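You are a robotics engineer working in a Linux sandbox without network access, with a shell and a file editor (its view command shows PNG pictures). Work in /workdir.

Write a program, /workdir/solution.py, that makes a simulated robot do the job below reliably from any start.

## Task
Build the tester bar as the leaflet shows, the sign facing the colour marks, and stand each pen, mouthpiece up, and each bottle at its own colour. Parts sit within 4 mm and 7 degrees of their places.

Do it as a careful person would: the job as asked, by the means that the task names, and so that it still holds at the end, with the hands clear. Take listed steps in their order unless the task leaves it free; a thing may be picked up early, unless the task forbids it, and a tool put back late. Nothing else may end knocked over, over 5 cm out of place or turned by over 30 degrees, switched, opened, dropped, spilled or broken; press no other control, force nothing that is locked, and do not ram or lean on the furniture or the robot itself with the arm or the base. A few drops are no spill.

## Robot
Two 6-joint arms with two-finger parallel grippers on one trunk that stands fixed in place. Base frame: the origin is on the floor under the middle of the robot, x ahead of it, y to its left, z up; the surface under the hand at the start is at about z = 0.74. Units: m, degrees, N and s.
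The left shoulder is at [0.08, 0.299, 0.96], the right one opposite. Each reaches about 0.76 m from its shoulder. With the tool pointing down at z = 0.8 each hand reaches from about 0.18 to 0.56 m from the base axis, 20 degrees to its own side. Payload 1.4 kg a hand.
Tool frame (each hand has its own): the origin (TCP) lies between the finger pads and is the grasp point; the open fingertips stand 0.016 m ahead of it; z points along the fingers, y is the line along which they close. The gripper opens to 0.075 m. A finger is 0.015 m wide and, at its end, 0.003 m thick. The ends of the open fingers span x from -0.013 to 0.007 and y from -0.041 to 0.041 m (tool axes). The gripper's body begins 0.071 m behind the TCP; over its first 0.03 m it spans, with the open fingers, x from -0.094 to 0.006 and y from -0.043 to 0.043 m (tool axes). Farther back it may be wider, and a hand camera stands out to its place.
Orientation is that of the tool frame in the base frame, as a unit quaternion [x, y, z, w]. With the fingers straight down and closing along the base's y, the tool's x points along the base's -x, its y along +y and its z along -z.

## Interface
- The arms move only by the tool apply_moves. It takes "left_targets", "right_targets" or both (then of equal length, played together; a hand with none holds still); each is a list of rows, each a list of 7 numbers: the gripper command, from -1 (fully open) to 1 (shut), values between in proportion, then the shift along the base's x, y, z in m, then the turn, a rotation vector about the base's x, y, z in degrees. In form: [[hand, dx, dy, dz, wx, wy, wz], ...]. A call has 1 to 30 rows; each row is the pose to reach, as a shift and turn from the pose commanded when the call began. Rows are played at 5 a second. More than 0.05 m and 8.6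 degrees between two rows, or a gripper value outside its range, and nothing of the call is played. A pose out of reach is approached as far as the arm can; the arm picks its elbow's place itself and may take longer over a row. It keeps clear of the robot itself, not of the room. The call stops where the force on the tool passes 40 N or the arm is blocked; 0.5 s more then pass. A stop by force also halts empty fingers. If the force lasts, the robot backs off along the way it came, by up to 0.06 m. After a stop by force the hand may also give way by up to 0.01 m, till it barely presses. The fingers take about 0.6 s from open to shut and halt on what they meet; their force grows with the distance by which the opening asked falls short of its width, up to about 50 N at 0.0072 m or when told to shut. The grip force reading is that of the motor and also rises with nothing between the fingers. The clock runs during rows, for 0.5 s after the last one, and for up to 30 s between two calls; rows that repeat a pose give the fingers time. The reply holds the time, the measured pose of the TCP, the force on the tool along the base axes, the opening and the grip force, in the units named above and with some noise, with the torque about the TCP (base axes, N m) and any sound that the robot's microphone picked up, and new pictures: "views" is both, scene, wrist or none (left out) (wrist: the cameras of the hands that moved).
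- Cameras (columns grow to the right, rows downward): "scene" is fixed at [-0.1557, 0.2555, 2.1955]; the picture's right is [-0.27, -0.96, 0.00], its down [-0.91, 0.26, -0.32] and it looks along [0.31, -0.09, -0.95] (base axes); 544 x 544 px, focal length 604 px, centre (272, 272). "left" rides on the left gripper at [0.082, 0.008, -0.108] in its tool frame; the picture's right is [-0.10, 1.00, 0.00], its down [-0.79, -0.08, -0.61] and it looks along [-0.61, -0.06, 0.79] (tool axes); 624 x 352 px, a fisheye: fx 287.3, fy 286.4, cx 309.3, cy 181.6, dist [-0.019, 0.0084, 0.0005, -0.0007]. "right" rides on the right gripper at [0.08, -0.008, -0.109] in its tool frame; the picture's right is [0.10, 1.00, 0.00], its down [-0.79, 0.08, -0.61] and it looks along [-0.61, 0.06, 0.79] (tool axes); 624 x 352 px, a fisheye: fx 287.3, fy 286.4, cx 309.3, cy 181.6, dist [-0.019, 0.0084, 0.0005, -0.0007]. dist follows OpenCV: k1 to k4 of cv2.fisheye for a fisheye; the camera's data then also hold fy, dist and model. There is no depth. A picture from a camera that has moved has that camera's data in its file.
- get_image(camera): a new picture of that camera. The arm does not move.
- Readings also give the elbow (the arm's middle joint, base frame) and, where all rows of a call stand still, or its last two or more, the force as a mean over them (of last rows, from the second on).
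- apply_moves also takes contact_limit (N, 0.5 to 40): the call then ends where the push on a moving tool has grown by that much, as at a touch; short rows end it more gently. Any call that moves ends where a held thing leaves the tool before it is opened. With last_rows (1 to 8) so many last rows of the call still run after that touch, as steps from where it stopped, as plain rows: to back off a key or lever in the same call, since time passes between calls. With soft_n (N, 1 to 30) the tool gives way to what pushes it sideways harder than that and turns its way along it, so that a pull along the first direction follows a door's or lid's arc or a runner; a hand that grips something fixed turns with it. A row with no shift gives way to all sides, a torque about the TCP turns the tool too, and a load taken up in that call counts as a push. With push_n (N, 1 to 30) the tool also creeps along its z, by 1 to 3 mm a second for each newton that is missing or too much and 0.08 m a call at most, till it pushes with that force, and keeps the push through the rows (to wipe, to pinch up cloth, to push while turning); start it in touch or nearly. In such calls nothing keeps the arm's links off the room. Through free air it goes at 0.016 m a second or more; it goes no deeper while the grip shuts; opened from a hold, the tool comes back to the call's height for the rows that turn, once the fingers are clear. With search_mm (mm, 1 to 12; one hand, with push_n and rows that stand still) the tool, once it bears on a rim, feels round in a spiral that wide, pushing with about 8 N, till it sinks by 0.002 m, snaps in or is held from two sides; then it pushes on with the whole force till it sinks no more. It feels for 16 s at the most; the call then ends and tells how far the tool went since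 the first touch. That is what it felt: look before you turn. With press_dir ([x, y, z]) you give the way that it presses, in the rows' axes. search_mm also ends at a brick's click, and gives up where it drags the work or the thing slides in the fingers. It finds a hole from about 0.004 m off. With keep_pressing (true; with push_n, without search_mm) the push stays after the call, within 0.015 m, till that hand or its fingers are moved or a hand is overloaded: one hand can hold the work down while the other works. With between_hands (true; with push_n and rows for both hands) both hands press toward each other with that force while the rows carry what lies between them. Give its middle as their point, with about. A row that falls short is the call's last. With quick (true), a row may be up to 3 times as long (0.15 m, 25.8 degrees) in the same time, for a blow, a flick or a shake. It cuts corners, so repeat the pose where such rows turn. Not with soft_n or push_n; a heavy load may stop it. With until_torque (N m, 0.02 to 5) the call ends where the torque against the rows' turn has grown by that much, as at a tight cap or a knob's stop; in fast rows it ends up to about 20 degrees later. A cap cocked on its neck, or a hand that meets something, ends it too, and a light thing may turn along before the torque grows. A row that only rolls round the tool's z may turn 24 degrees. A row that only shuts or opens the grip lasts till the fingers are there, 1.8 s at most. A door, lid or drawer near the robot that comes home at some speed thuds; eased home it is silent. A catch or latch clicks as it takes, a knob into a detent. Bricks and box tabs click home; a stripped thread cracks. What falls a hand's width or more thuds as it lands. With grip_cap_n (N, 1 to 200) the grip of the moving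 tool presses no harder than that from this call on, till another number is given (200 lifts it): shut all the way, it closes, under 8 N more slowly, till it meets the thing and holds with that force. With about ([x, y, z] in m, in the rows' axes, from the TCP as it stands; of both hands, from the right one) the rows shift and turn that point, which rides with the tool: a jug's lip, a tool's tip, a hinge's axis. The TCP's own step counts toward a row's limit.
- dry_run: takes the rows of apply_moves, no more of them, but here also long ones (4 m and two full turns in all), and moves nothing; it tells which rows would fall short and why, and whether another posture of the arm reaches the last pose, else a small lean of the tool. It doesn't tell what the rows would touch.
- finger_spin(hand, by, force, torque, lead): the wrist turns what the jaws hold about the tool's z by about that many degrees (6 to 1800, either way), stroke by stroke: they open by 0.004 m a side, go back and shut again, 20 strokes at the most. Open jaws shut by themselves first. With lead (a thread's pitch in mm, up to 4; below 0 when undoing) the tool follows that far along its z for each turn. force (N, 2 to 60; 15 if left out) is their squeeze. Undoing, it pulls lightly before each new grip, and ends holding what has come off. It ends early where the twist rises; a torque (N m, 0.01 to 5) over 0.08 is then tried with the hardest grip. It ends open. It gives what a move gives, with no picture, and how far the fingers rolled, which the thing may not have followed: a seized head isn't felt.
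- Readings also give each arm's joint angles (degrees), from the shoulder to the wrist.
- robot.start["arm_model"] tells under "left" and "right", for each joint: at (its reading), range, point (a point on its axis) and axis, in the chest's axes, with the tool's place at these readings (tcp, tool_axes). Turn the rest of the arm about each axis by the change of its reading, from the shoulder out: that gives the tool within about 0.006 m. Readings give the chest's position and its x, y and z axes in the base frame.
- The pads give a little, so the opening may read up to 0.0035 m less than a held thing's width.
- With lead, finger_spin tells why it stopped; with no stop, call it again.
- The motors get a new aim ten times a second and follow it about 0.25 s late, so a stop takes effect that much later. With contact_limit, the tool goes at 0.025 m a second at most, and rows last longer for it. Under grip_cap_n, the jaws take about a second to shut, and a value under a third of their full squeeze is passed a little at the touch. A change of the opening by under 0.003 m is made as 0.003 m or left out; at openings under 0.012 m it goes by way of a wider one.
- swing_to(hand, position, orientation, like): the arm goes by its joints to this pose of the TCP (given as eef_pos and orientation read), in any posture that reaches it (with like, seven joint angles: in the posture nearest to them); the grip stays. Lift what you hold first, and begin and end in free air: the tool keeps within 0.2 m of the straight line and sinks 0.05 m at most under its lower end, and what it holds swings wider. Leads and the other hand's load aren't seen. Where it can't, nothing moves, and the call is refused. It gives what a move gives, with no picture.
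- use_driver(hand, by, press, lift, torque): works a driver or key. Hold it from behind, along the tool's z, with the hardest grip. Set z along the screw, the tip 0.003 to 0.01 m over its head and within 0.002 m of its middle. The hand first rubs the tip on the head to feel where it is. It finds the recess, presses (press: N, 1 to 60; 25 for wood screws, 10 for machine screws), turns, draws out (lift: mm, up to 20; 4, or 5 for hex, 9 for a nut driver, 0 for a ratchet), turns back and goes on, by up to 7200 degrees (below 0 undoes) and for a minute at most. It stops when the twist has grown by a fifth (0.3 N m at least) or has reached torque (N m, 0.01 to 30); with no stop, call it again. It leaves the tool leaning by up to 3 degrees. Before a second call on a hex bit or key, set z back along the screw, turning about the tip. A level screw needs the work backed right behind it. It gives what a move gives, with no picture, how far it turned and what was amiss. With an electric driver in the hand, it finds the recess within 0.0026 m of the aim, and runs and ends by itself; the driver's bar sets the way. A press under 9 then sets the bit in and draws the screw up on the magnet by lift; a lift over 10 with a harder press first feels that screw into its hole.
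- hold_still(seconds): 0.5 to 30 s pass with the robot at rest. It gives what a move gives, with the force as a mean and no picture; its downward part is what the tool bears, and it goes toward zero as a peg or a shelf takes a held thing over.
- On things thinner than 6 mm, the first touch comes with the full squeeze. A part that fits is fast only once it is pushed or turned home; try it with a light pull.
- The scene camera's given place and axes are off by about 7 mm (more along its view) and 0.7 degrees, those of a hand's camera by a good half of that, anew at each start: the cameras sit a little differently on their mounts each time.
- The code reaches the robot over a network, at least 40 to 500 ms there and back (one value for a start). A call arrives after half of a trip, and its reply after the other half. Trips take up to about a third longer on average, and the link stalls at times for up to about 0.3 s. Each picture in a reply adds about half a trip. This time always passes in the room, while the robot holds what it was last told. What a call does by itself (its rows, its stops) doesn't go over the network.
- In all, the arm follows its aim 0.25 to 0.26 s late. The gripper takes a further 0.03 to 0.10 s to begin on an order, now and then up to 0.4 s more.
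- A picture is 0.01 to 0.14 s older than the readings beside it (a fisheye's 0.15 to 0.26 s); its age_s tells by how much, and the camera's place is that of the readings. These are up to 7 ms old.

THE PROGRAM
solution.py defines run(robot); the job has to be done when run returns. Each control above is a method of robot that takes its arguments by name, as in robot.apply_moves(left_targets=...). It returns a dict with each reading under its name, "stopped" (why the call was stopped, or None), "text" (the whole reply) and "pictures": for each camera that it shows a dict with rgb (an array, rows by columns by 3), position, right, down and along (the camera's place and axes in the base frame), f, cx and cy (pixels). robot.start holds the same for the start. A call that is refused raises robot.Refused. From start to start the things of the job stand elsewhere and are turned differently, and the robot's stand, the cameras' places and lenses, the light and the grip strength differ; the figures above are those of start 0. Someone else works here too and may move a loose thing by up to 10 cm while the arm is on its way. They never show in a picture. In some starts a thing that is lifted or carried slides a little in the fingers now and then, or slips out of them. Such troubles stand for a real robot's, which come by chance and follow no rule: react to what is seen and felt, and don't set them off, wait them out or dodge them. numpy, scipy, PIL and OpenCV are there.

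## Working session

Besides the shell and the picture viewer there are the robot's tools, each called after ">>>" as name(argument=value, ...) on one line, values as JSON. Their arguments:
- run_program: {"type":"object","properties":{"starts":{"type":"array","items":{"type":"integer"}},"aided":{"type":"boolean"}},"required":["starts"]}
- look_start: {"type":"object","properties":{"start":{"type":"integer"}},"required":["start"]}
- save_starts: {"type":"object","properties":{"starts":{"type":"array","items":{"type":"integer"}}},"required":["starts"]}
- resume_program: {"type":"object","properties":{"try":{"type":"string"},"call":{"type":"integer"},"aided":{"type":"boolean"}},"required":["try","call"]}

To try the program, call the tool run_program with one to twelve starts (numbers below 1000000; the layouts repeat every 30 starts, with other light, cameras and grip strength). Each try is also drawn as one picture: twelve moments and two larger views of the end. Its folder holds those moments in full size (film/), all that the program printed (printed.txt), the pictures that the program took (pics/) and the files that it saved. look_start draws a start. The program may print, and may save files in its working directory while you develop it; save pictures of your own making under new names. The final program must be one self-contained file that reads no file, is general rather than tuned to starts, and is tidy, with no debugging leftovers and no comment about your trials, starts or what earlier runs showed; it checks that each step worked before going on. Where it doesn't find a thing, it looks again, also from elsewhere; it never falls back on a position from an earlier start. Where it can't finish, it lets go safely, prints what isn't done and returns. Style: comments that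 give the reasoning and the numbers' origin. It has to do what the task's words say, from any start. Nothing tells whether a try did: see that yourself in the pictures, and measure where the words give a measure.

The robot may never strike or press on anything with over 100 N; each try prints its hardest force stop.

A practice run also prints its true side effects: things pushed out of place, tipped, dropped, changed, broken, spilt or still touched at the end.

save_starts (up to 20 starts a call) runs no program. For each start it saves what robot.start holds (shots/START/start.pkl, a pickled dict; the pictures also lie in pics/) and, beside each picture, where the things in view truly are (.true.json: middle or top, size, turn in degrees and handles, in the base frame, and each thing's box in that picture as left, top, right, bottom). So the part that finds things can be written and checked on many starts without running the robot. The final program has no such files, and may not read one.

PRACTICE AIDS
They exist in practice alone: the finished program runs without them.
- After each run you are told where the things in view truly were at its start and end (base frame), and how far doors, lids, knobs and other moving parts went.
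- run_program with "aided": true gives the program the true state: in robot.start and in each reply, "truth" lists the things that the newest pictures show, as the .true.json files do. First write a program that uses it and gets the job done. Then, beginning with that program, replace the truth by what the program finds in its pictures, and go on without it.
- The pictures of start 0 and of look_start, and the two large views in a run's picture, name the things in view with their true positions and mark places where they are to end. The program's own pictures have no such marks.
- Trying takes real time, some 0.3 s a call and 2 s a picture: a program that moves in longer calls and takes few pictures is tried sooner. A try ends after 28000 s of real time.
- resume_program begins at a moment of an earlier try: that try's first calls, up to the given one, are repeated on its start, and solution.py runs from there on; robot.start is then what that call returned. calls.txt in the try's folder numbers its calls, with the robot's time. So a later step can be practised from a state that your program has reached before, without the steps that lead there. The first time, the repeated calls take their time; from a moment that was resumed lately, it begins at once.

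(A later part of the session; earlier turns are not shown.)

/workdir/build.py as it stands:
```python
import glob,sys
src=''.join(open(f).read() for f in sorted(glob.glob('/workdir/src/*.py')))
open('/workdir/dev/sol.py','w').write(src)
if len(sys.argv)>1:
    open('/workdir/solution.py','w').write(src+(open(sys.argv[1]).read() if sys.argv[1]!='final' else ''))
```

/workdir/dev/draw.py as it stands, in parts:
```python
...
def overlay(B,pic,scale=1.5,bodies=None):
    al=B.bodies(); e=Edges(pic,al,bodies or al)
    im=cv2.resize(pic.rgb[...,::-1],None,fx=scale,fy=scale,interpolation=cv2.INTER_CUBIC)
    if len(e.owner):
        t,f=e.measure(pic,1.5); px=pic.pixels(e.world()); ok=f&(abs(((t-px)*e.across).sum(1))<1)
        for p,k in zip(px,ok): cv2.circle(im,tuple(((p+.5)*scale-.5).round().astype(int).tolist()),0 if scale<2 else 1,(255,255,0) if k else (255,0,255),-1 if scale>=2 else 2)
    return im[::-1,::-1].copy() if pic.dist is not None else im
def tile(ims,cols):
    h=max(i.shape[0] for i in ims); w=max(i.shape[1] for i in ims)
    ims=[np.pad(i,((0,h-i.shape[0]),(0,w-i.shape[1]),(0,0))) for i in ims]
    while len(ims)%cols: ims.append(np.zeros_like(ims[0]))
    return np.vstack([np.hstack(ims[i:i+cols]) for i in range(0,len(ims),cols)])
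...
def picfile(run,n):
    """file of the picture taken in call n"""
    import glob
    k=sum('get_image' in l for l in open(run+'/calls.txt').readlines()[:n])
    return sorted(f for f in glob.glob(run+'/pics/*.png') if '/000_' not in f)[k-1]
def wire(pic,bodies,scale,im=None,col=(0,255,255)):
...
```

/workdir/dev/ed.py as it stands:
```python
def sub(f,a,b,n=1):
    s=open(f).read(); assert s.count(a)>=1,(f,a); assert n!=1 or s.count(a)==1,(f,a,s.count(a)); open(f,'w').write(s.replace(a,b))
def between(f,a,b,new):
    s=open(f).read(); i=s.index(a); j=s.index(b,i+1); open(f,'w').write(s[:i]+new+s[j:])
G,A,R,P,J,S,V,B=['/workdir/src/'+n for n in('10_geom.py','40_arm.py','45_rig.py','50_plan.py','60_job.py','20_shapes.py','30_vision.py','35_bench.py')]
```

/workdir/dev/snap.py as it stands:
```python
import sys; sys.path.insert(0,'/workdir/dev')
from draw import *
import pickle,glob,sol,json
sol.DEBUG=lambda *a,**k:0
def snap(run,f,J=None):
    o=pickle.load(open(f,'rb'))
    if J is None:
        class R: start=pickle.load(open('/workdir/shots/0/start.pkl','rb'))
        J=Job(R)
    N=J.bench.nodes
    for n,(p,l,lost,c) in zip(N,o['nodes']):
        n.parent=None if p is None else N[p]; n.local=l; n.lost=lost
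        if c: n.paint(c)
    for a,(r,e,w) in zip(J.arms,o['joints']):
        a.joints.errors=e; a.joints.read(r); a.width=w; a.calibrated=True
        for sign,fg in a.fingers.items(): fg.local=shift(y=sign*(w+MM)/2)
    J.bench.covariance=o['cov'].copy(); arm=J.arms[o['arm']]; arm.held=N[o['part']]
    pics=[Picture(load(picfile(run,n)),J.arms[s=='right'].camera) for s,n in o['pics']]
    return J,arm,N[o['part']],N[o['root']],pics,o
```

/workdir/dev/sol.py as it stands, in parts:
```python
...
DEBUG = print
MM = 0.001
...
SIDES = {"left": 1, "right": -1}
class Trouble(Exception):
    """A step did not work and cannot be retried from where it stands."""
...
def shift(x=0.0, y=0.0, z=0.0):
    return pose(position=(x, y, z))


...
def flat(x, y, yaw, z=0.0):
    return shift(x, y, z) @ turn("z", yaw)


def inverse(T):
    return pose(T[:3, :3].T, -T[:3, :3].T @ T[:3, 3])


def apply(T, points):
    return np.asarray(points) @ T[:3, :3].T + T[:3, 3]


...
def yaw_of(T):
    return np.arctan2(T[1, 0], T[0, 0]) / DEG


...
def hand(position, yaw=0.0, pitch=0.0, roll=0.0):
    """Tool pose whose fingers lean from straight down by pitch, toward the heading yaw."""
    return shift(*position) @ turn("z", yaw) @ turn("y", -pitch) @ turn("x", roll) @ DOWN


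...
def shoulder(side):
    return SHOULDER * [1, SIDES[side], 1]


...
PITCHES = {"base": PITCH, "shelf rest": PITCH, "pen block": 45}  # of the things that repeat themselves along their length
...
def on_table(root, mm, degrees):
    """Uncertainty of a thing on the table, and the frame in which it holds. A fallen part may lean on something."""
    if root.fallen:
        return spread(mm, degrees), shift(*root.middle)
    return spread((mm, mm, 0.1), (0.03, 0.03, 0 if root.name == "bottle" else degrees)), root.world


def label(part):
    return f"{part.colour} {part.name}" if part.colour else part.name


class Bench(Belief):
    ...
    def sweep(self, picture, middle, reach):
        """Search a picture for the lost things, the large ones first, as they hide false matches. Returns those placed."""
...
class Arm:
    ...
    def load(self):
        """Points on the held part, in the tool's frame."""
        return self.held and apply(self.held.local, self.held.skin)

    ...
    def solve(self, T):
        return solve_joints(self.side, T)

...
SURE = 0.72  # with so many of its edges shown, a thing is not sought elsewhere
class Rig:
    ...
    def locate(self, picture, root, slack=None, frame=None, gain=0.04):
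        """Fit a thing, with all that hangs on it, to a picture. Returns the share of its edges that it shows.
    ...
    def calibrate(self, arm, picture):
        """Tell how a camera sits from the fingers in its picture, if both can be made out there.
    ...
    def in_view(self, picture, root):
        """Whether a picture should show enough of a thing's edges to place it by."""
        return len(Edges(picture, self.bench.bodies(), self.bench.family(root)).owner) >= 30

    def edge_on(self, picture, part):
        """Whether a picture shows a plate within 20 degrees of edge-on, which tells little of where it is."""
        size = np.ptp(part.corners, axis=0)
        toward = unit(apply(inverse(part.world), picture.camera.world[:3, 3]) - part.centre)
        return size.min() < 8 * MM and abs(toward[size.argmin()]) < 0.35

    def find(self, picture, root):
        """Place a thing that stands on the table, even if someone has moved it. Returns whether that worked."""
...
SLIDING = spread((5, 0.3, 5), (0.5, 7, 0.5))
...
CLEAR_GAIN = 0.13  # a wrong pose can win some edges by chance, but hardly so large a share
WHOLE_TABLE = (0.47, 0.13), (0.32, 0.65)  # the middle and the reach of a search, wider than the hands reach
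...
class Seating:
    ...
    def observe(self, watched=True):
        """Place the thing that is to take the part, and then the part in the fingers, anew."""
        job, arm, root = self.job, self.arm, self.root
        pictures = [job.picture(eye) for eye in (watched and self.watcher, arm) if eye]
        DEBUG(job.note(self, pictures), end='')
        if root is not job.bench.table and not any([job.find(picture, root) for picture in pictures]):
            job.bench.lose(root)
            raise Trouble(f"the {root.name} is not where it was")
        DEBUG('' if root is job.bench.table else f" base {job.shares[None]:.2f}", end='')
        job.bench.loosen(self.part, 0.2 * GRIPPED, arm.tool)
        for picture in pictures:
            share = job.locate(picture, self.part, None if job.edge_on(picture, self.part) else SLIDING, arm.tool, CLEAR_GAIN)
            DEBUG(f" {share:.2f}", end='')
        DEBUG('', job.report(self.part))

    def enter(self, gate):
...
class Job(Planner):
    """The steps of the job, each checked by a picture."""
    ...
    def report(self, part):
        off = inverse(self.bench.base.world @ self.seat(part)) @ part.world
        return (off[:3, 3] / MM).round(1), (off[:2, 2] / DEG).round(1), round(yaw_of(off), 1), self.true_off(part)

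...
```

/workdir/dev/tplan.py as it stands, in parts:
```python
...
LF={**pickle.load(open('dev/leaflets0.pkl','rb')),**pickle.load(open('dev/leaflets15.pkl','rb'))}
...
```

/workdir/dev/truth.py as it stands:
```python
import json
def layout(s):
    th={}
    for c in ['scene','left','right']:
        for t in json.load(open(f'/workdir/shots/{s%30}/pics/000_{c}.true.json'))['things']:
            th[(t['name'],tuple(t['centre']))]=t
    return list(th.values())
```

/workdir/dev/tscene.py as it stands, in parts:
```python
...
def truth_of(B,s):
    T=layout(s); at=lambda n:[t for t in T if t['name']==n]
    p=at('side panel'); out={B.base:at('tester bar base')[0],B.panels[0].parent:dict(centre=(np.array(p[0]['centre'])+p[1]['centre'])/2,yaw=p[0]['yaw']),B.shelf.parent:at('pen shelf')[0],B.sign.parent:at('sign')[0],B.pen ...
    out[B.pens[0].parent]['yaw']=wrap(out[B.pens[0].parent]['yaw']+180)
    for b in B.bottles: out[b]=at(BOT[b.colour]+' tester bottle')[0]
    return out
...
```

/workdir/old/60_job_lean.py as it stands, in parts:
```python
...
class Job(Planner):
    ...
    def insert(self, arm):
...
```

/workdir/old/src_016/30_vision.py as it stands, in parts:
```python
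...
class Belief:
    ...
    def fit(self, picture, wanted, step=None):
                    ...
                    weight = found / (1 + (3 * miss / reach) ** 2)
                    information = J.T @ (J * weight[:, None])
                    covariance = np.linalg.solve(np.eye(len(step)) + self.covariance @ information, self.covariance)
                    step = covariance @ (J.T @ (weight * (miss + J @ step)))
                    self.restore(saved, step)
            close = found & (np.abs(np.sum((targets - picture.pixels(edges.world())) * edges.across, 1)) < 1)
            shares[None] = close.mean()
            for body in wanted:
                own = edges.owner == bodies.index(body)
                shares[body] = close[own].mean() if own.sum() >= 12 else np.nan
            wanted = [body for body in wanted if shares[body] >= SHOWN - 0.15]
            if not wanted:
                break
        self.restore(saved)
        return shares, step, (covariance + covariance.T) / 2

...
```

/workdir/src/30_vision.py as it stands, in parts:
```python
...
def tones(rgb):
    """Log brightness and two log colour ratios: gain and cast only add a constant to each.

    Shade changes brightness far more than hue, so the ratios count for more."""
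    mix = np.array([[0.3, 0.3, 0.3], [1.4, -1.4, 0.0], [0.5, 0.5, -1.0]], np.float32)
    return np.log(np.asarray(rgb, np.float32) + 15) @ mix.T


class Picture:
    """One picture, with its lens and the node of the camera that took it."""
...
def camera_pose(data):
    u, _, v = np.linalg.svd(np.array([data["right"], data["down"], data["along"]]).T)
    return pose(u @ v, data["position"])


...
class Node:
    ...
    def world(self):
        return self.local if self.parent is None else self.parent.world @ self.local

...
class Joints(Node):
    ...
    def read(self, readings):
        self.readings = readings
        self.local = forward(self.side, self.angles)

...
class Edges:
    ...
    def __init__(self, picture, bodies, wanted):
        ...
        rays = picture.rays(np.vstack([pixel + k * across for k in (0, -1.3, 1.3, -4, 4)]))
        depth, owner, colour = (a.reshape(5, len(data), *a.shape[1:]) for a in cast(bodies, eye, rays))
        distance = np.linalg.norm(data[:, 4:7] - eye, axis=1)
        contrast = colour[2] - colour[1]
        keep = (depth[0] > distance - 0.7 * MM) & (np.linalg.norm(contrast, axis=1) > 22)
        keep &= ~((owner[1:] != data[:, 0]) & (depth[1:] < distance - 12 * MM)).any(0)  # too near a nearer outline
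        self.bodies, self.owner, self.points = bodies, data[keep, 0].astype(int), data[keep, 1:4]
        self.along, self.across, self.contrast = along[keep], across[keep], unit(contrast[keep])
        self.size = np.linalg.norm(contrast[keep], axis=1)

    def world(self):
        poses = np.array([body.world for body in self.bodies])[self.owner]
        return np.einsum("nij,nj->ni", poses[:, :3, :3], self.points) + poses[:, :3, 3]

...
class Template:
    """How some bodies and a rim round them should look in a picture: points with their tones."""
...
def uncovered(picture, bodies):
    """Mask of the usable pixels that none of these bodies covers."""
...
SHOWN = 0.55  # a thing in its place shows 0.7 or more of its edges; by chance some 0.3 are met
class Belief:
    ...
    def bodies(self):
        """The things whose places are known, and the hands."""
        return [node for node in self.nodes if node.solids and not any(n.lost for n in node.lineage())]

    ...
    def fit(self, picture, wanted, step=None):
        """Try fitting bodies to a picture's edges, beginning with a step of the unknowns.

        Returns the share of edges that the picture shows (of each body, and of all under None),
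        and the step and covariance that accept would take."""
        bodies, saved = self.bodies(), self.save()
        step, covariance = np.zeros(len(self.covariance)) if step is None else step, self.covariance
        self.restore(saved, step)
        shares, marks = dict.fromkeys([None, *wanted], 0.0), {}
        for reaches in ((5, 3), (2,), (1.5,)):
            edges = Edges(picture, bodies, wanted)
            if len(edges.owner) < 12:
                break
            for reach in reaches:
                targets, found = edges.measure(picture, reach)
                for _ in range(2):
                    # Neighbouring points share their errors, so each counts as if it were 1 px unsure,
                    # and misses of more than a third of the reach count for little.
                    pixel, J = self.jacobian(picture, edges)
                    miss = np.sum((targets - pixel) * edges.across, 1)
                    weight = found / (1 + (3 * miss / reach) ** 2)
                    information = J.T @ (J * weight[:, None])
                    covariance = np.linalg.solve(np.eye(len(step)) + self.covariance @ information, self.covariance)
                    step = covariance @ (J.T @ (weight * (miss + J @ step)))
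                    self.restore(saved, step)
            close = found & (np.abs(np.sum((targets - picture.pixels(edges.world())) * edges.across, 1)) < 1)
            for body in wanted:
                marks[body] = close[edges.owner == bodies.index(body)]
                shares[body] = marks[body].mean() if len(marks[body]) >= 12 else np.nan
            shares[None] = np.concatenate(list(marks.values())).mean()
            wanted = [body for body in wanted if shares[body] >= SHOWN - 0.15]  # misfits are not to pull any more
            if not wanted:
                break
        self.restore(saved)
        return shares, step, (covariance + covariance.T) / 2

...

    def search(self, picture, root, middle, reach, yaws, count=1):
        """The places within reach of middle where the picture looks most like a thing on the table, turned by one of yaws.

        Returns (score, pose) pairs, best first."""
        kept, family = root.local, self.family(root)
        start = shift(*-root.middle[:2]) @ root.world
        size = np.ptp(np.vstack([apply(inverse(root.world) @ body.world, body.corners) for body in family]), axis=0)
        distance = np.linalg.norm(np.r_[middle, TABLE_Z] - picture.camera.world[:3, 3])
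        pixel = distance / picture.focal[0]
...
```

```bash
cd /workdir; python3 - <<'E'
import sys; sys.path.insert(0,'dev')
from ed import *
sub(V,"        self.size = np.linalg.norm(contrast[keep], axis=1)\n","        self.worth = np.minimum(np.linalg.norm(contrast[keep], axis=1) / 80, 1) ** 2  # faint edges often drown in shade\n")
sub(V,"weight = found / (1 +","weight = found * edges.worth / (1 +")
sub(V,'''                marks[body] = close[edges.owner == bodies.index(body)]
                shares[body] = marks[body].mean() if len(marks[body]) >= 12 else np.nan
            shares[None] = np.concatenate(list(marks.values())).mean()
''','''                own = edges.owner == bodies.index(body)
                sums[body] = close[own] @ edges.worth[own], edges.worth[own].sum()
                shares[body] = np.divide(*sums[body]) if own.sum() >= 12 else np.nan
            shares[None] = np.divide(*np.sum(list(sums.values()), 0))
''')
sub(V,"shares, marks = dict","shares, sums = dict")
sub(J,'''        for picture in pictures:
            share = job.locate(picture, self.part, None if job.edge_on(picture, self.part) else SLIDING, arm.tool, CLEAR_GAIN)
            DEBUG(f" {share:.2f}", end='')
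        DEBUG('', job.report(self.part))
''','''        for slack in (SLIDING, 2.5 * SLIDING):
            shares = [job.locate(picture, self.part, None if job.edge_on(picture, self.part) else slack, arm.tool, CLEAR_GAIN)
                      for picture in pictures]
            DEBUG('', np.round(shares, 2), end='')
            if shares[0] >= SHOWN:
                break
        DEBUG('', job.report(self.part))
        if max(shares) < SHOWN:
            raise Trouble(f"the {label(self.part)} cannot be made out in the fingers")
''')
E
python3 build.py; cat > dev/tsweep.py <<'E'
from snap import *
from tscene import truth_of
import time
sc=[]
sol.DEBUG=lambda *a,**k: sc.append(a[1]) if len(a)==2 else 0
for run in sys.argv[1:]:
    s=int(run.split('start')[1])%30
    class R: start=pickle.load(open(f'/workdir/shots/{s}/start.pkl','rb'))
    J=Job(R); B=J.bench; sc.clear()
    for a in J.arms: yaw=SIDES[a.side]*88; a.joints.read(a.solve(hand(apply(flat(*shoulder(a.side)[:2], yaw), (0.24, 0, 1.02)), yaw, 10)))
    d=load(run+'/pics/004_scene.png'); J.overhead.local=inverse(B.table.world)@camera_pose(d); p=Picture(d,J.overhead); t=time.time()
    B.sweep(p,*WHOLE_TABLE); T=truth_of(B,s)
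    E={r:r.world[:2,3]-t_['centre'][:2] for r,t_ in T.items()}; m=np.median(list(E.values()),0)
    print(s,'%.0fs'%(time.time()-t),sc,{label(r):(1000*(e-m)).round().tolist() for r,e in E.items() if np.linalg.norm(e-m)>.012},B.leaflet.world[:2,3].round(2),round(yaw_of(B.leaflet.world)),flush=True)
E
export OMP_NUM_THREADS=1; (timeout 550 python3 dev/tsweep.py runs/018_start1[4-9]) & timeout 550 python3 dev/tsweep.py runs/018_start2[0-5]; wait; python3 -c "
import sys; sys.path.insert(0,'dev')
from tplan import *
print({s:(LF[s][:2,3].round(2).tolist(),round(yaw_of(LF[s]))) for s in range(14,26)})"
```

```text
20 38s [0.67, 0.89, 0.9, 0.79, 0.74, 0.86, 0.61, 0.68, 0.72, 0.59, 0.76] {} [0.7 0.3] -87
21 35s [0.5, 0.64, 0.91, 0.66, 0.85, 0.55, 0.87, 0.87, 0.88, 0.85, 0.89] {'pen block': [12.0, 43.0]} [0.7 0.2] -90
22 37s [0.68, 0.93, 0.9, 0.79, 0.77, 0.86, 0.69, 0.71, 0.74, 0.58, 0.82] {} [0.7 0. ] -96
{14: ([0.68, 0.24], -87), 15: ([0.7, 0.19], -90), 16: ([0.61, 0.36], -99), 17: ([0.67, 0.2], -81), 18: ([0.65, 0.18], -90), 19: ([0.59, 0.29], -87), 20: ([0.69, 0.27], -87), 21: ([0.72, 0.19], -90), 22: ([0.68, 0.0], -96), 23: ([0.64, 0.32], -93), 24: ([0.67, 0.21], -90), 25: ([0.67, 0.13], -90)}Traceback (most recent call last):
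  File "/workdir/dev/tsweep.py", line 11, in <module>
    d=load(run+'/pics/004_scene.png'); J.overhead.local=inverse(B.table.world)@camera_pose(d); p=Picture(d,J.overhead); t=time.time()
  File "/workdir/dev/draw.py", line 21, in load
    d=json.load(open(f[:-4]+'.json')); d=d.get('camera',d) if isinstance(d.get('camera'),dict) else d
                ~~~~^^^^^^^^^^^^^^^^
FileNotFoundError: [Errno 2] No such file or directory: 'runs/018_start14/pics/004_scene.json'
Traceback (most recent call last):
  File "/workdir/dev/tsweep.py", line 11, in <module>
    d=load(run+'/pics/004_scene.png'); J.overhead.local=inverse(B.table.world)@camera_pose(d); p=Picture(d,J.overhead); t=time.time()
  File "/workdir/dev/draw.py", line 21, in load
    d=json.load(open(f[:-4]+'.json')); d=d.get('camera',d) if isinstance(d.get('camera'),dict) else d
                ~~~~^^^^^^^^^^^^^^^^
FileNotFoundError: [Errno 2] No such file or directory: 'runs/018_start23/pics/004_scene.json'
```

```bash
cd /workdir; cat > dev/tsurvey.py <<'E'
from snap import *
from tscene import truth_of
import time
sol.DEBUG=lambda *a,**k: print('    ',*a) if 'moved' in str(a[0]) or 'calib' in str(a[0]) else 0
for run in sys.argv[1:]:
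    s=int(run.split('start')[1])%30
    class R: start=pickle.load(open(f'/workdir/shots/{s}/start.pkl','rb'))
    J=Job(R); B=J.bench; mounts={a:a.camera.local for a in J.arms}
    files=sorted(f for f in glob.glob(run+'/pics/*.png') if '/000_' not in f)
    for a in J.arms:
        J.calibrate(a,Picture(R.start['pictures'][a.side],a.camera))
        yaw=SIDES[a.side]*88; a.joints.read(a.solve(hand(apply(flat(*shoulder(a.side)[:2], yaw), (0.24, 0, 1.02)), yaw, 10)))
    d=load(files[0]); J.overhead.local=inverse(B.table.world)@camera_pose(d); p=Picture(d,J.overhead)
    doubt=B.sweep(p,*WHOLE_TABLE); T=truth_of(B,s); out=''
    for f in files[1:5]:
        a=J.arms['right' in f]; d=load(f); a.joints.read(a.solve(camera_pose(d)@inverse(mounts[a]))); p=Picture(d,a.camera)
        if not a.calibrated: J.calibrate(a,p)
        for r in list(doubt):
            if J.in_view(p,r):
                J.find(p,r); out+=f'{label(r)[:7]} {J.shares[None]:.2f} '
                if J.shares[None]>=SURE: doubt.remove(r)
        out+='| '
        if not doubt: break
    E={r:r.world[:2,3]-t_['centre'][:2] for r,t_ in T.items()}
    print(s,out,{label(r):(1000*e).round().tolist() for r,e in E.items() if np.linalg.norm(e)>.010},B.leaflet.world[:2,3].round(2).tolist(),round(yaw_of(B.leaflet.world)),flush=True)
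E
export OMP_NUM_THREADS=1; (timeout 570 python3 dev/tsurvey.py runs/018_start1[4-9] > /tmp/w1.txt 2>&1) & timeout 570 python3 dev/tsurvey.py runs/018_start2[0-5] > /tmp/w2.txt 2>&1; wait; cat /tmp/w1.txt /tmp/w2.txt | sed 's/np.float64//g; s/ \+/ /g' | cut -c1-420
```

```text
 calibrate left [(0.87), (0.86)] [-2.4 1.9 -0.7 -0.1 -0.1 0.3]
 calibrate right [(0.73), (0.91)] [-0.7 -0.4 5.4 0.2 -0.1 -0.1]
14 base 0.97 panel b 0.92 shelf r 0.77 sign bl 0.72 pen blo 0.83 blue bo 0.82 red bot 0.85 yellow 0.86 green b 0.80 brown b 0.93 | {'blue bottle': [-10.0, 3.0], 'red bottle': [-10.0, 4.0], 'brown bottle': [-11.0, 1.0]} [0.65, 0.22] -87
 calibrate left [(0.91), (0.86)] [ 0.1 1.2 1.4 -0. -0. 0.3]
 calibrate right [(0.56), (0.93)] [-0.5 0.1 6.8 -0.1 -0.1 0.2]
 calibrate right [(0.8), (0.88)] [-0.6 0.2 7.2 0.1 -0. 0. ]
15 base 0.96 panel b 0.97 shelf r 0.91 sign bl 0.82 pen blo 0.88 blue bo 1.00 red bot 1.00 green b 1.00 brown b 1.00 | | | yellow 0.94 | {'shelf rest': [-11.0, 1.0], 'pen block': [-11.0, 0.0], 'yellow bottle': [-11.0, 2.0]} [0.69, 0.19] -90
 calibrate left [(0.9), (0.88)] [-0.3 0.3 3.3 -0.1 -0. 0.2]
 calibrate right [(0.7), (0.9)] [-1.6 -4.4 -7.6 -0.1 0. 0.4]
 moved? shelf rest 0.57 0.93 ((0.11807435350719199), (0.06518668912418864))
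16 base 0.94 panel b 0.91 shelf r 0.93 sign bl 0.76 pen blo 0.79 blue bo 0.88 red bot 0.93 green b 0.92 brown b 0.84 | | yellow 0.77 | {'base': [9.0, 7.0], 'panel block': [7.0, 8.0], 'shelf rest': [6.0, 9.0], 'sign block': [8.0, 12.0], 'pen block': [10.0, 5.0], 'blue bottle': [11.0, 5.0], 'red bottle': [10.0, 4.0], 'green bottle': [10.0, 5.0], 'brown bottle': [12.0, 4.0]} [0.62, 0.36] -96
 calibrate left [(0.92), (0.75)] [ 1.3 -3.5 7.3 -0.1 0.2 0.3]
 calibrate right [(0.71), (0.91)] [-1.2 -1. -3.6 -0.1 0. 0.1]
17 base 0.99 panel b 0.96 shelf r 0.81 sign bl 0.78 pen blo 0.84 red bot 0.96 green b 0.93 brown b 0.96 | | | | {} [0.68, 0.21] -81
 calibrate left [(0.84), (0.88)] [-2. -1.8 0.9 -0.1 -0.1 -0.1]
 calibrate right [(0.8), (0.93)] [ 1.9 -1.9 7. -0.1 0.2 0.3]
18 base 0.98 panel b 0.92 shelf r 0.97 sign bl 0.88 pen blo 0.90 blue bo 1.00 yellow 0.90 green b 0.96 | | | | {} [0.65, 0.19] -90
 calibrate left [(0.88), (0.78)] [ 2. -4.7 -5.9 -0.1 0.1 -0.2]
 calibrate right [(0.49), (0.93)] [ 1.5 -4.8 -0.2 0. 0.2 0. ]
 calibrate right [(0.78), (0.91)] [ 1.5 -4.4 -0.8 0.1 0.1 -0.1]
19 base 0.88 panel b 0.98 sign bl 0.88 pen blo 0.84 blue bo 0.97 red bot 1.00 yellow 0.90 brown b 0.91 | | shelf r 0.89 | {'base': [-6.0, -18.0], 'panel block': [-10.0, -16.0], 'shelf rest': [4.0, 56.0], 'sign block': [-7.0, -15.0], 'pen block': [-2.0, -17.0], 'blue bottle': [28.0, -99.0], 'red bottle': [0.0, -18.0], 'yellow bottle': [-2.0, -19.0], 'green bottle': [150.0, 220.0], 'brown bottle': [-0.0, -19.0]} [0.57,
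 calibrate left [(0.88), (0.88)] [-4. -4.6 3.4 -0. 0.1 0.3]
 calibrate right [(0.8), (0.95)] [-1.2 -0.1 2.3 -0.1 -0.1 -0.1]
20 base 0.97 panel b 0.91 shelf r 0.78 sign bl 0.82 pen blo 0.81 red bot 0.88 green b 0.89 brown b 0.97 | | | | {'red bottle': [9.0, -4.0], 'brown bottle': [10.0, -4.0]} [0.7, 0.27] -87
 calibrate left [(0.91), (0.75)] [ 0.9 -1.7 -2. -0.2 0.1 -0.2]
 calibrate right [(0.8), (0.95)] [-0.1 -2.5 0.3 0. 0.1 -0.1]
21 base 0.95 panel b 0.96 shelf r 0.88 sign bl 0.80 pen blo 0.84 red bot 0.99 green b 0.99 | blue bo 0.97 | | yellow 0.97 | {'base': [11.0, 3.0], 'pen block': [22.0, 49.0], 'blue bottle': [14.0, 1.0], 'red bottle': [14.0, 3.0], 'yellow bottle': [11.0, 1.0], 'green bottle': [13.0, 3.0], 'brown bottle': [13.0, 7.0]} [0.74, 0.18] -90
 calibrate left [(0.7), (0.86)] [-2.6 -2.6 -1.5 0.1 -0. 0.1]
 calibrate right [(0.77), (0.93)] [-0.1 -1.6 1. -0.2 0. -0. ]
22 base 0.96 panel b 0.97 shelf r 0.88 sign bl 0.83 pen blo 0.88 blue bo 0.97 red bot 0.99 yellow 1.00 green b 0.97 brown b 1.00 | {} [0.67, 0.01] -96
 calibrate left [(0.93), (0.74)] [ 1.9 -3. 6.2 -0.1 0.1 -0.4]
 calibrate right [(0.78), (0.89)] [-0.8 0. -4. -0.3 0. 0.5]
23 base 0.91 panel b 0.96 shelf r 0.95 sign bl 0.87 pen blo 0.89 red bot 1.00 yellow 0.96 green b 1.00 brown b 1.00 | blue bo 0.99 | {} [0.64, 0.33] -93
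 calibrate left [(0.91), (0.67)] [ 1.6 -2.6 -1.3 -0.1 0.2 -0.1]
 calibrate right [(0.83), (0.91)] [ 0.6 -1.4 -2.4 -0.2 0. 0. ]
24 base 0.87 panel b 0.93 shelf r 0.95 sign bl 0.73 pen blo 0.73 blue bo 0.91 red bot 1.00 yellow 0.92 brown b 0.93 | | green b 0.93 | {'panel block': [-10.0, 1.0], 'shelf rest': [-10.0, 1.0]} [0.66, 0.2] -90
 calibrate left [(0.88), (0.74)] [ 2. -0.5 -5.2 -0.1 0.1 -0.3]
 calibrate right [(0.36), (0.91)] [ 0.8 -3.3 -0.6 -0. -0. 0.1]
 calibrate right [(0.81), (0.88)] [ 1.7 -3.4 3.9 0.1 0. -0. ]
25 base 0.91 panel b 0.90 sign bl 0.83 pen blo 0.77 blue bo 0.85 red bot 0.88 green b 0.90 brown b 0.90 | | | | {'shelf rest': [132.0, -286.0], 'pen block': [-10.0, -3.0]} [0.66, 0.14] -90
```

```bash
cd /workdir; python3 - <<'E'
import sys; sys.path.insert(0,'dev')
from ed import *
sub(V,'''    def search(self, picture''','''    def likeness(self, picture, root, places, hands):
        """How well a picture's tones bear out a thing at each of some places."""
        kept, family, scores = root.local, self.family(root), []
        others = [body for body in self.bodies() if body not in family + hands]
        image, usable = tones(picture.smooth), uncovered(picture, hands)
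        for world in places:
            root.local = inverse(root.parent.world) @ world
            template = Template(picture, family, others, 1500)
            scores.append(template.scores(cv2.GaussianBlur(image, (0, 0), 0.6 * template.step), usable, np.zeros((1, 3)))[0])
        root.local = kept
        return np.array(scores)

    def search(self, picture''')
E
python3 build.py; cat > /tmp/t.py <<'E'
import sys; sys.path.insert(0,'/workdir/dev')
from snap import *
J=None; M=[]
for run in sys.argv[1:]:
  for f in sorted(glob.glob(run+'/ob_*.pkl'))[::3]:
    J,arm,part,root,pics,o=snap(run,f,J); B=J.bench
    for p in pics:
        J.locate(p,root,*on_table(root,2,1))
        s=B.likeness(p,root,[root.world@shift(x=k*.04) for k in (-1,0,1)],J.hands+[part]); M.append((s[1]-max(s[0],s[2]),s[1],J.shares[None]))
        if M[-1][0]<.03: print(f,part.name,p.camera is arm.camera,s.round(2),round(J.shares[None],2))
print(np.percentile(M,[0,5,50,100],axis=0).round(2))
E
cat > /tmp/t2.py <<'E'
import sys; sys.path.insert(0,'/workdir/dev')
from snap import *
from tscene import truth_of
ims=[]
for s in (16,19,21,25):
    run=f'runs/018_start{s}'
    class R: start=pickle.load(open(f'/workdir/shots/{s}/start.pkl','rb'))
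    J=Job(R); B=J.bench; mounts={a:a.camera.local for a in J.arms}
    files=sorted(f for f in glob.glob(run+'/pics/*.png') if '/000_' not in f)
    for a in J.arms:
        J.calibrate(a,Picture(R.start['pictures'][a.side],a.camera))
        yaw=SIDES[a.side]*88; a.joints.read(a.solve(hand(apply(flat(*shoulder(a.side)[:2], yaw), (0.24, 0, 1.02)), yaw, 10)))
    d=load(files[0]); J.overhead.local=inverse(B.table.world)@camera_pose(d); p=Picture(d,J.overhead)
    B.sweep(p,*WHOLE_TABLE); ims.append(overlay(B,p,2)[250:750,100:1000])
    for r in B.roots:
        if r.name in PITCHES: print(s,'scene',r.name,B.likeness(p,r,[r.world@shift(x=k*PITCHES[r.name]*MM) for k in range(-2,3)],J.hands).round(2))
    for f in files[1:4:2]:
        a=J.arms['right' in f]; d=load(f); a.joints.read(a.solve(camera_pose(d)@inverse(mounts[a]))); p=Picture(d,a.camera)
        if not a.calibrated: J.calibrate(a,p)
        for r in B.roots:
            if r.name in PITCHES and J.in_view(p,r) and J.find(p,r): print(s,a.side,r.name,round(J.shares[None],2),B.likeness(p,r,[r.world@shift(x=k*PITCHES[r.name]*MM) for k in range(-2,3)],J.hands).round(2))
cv2.imwrite('/tmp/a.jpg',tile(ims,2))
E
export OMP_NUM_THREADS=1; (timeout 570 python3 /tmp/t.py runs/018_start1[458] runs/018_start2[0124] > /tmp/w1.txt 2>&1) & timeout 570 python3 /tmp/t2.py > /tmp/w2.txt 2>&1; wait; cat /tmp/w1.txt /tmp/w2.txt
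```

```text
[[0.17 0.39 0.73]
 [0.25 0.73 0.8 ]
 [0.48 0.85 0.89]
 [0.81 0.92 0.99]]
16 scene base [0.2 0.4 0.8 0.4 0.3]
16 scene shelf rest [0.1 0.2 0.4 0.4 0.4]
16 scene pen block [0.4 0.6 0.7 0.6 0.4]
16 right base 0.94 [0.3 0.5 0.8 0.5 0.4]
16 right shelf rest 0.93 [0.3 0.4 0.6 0.3 0.2]
16 right pen block 0.8 [0.4 0.6 0.8 0.6 0.5]
16 left base 0.87 [0.4 0.5 0.9 0.4 0.3]
16 left shelf rest 0.99 [0.5 0.6 0.9 0.6 0.6]
16 left pen block 0.77 [0.3 0.5 0.6 0.4 0.4]
19 scene base [0.2 0.4 0.8 0.4 0.3]
19 scene shelf rest [0.1 0.2 0.4 0.5 0.5]
19 scene pen block [0.4 0.6 0.8 0.6 0.4]
19 right base 0.88 [0.2 0.4 0.8 0.5 0.4]
19 right pen block 0.84 [0.4 0.6 0.8 0.6 0.5]
19 left base 0.97 [0.4 0.5 0.9 0.5 0.3]
19 left shelf rest 0.98 [0.5 0.7 0.9 0.7 0.6]
19 left pen block 0.8 [0.4 0.5 0.6 0.4 0.3]
21 scene base [0.5 0.6 0.9 0.5 0.4]
21 scene shelf rest [0.3 0.4 0.8 0.5 0.4]
21 scene pen block [0.3 0.5 0.6 0.7 0.5]
21 right base 0.95 [0.3 0.4 0.9 0.5 0.4]
21 right shelf rest 0.88 [0.3 0.4 0.7 0.3 0.2]
21 right pen block 0.85 [0.4 0.6 0.7 0.7 0.6]
21 left base 0.92 [0.4 0.5 0.9 0.4 0.3]
21 left shelf rest 0.88 [0.4 0.5 0.8 0.5 0.4]
21 left pen block 0.91 [0.5 0.7 0.8 0.7 0.6]
25 scene base [0.2 0.3 0.9 0.4 0.3]
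25 scene shelf rest [0.7 0.7 0.7 0.7 0.6]
25 scene pen block [0.4 0.6 0.8 0.6 0.4]
25 right base 0.91 [0.3 0.4 0.9 0.5 0.3]
25 right pen block 0.78 [0.5 0.7 0.7 0.6 0.5]
25 left base 0.98 [0.4 0.5 0.9 0.5 0.4]
25 left pen block 0.87 [0.4 0.5 0.7 0.6 0.6]
```

View /tmp/a.jpg

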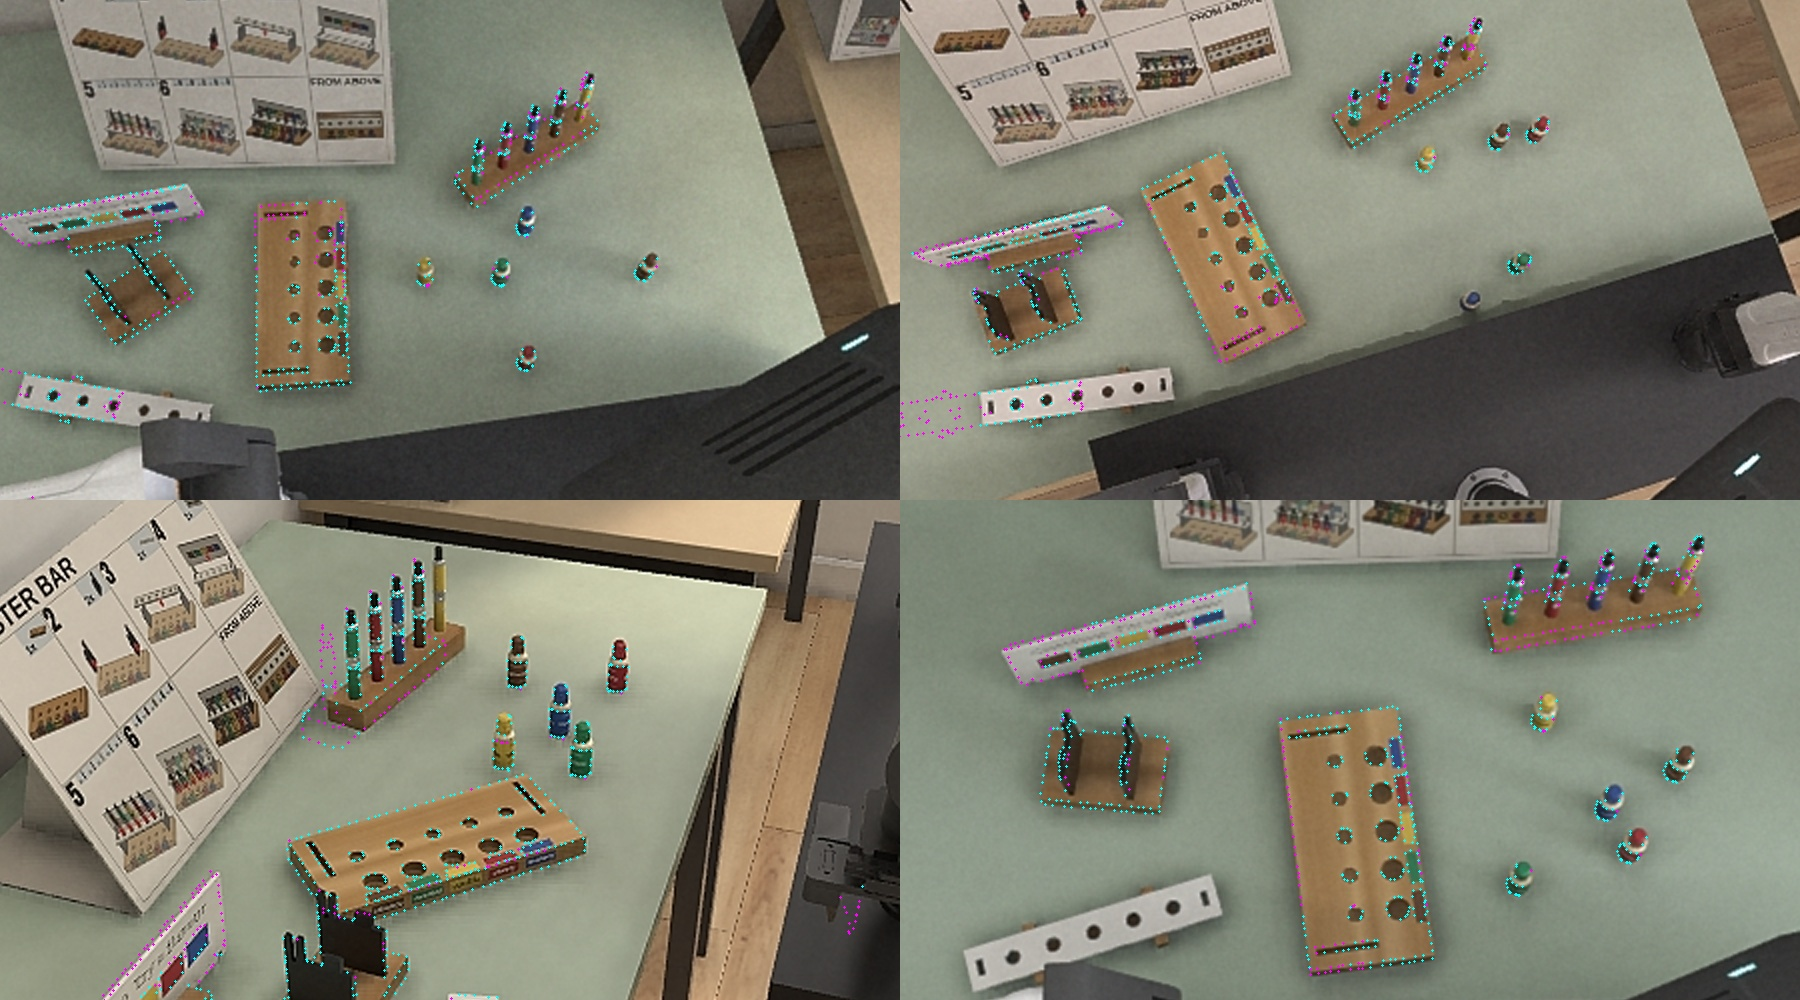

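```bash
cd /workdir; wc -l src/*.py
```

```text
   188 src/10_geom.py
   177 src/20_shapes.py
   514 src/30_vision.py
   104 src/35_bench.py
   163 src/40_arm.py
   243 src/45_rig.py
   267 src/50_plan.py
   528 src/60_job.py
  2184 total
```

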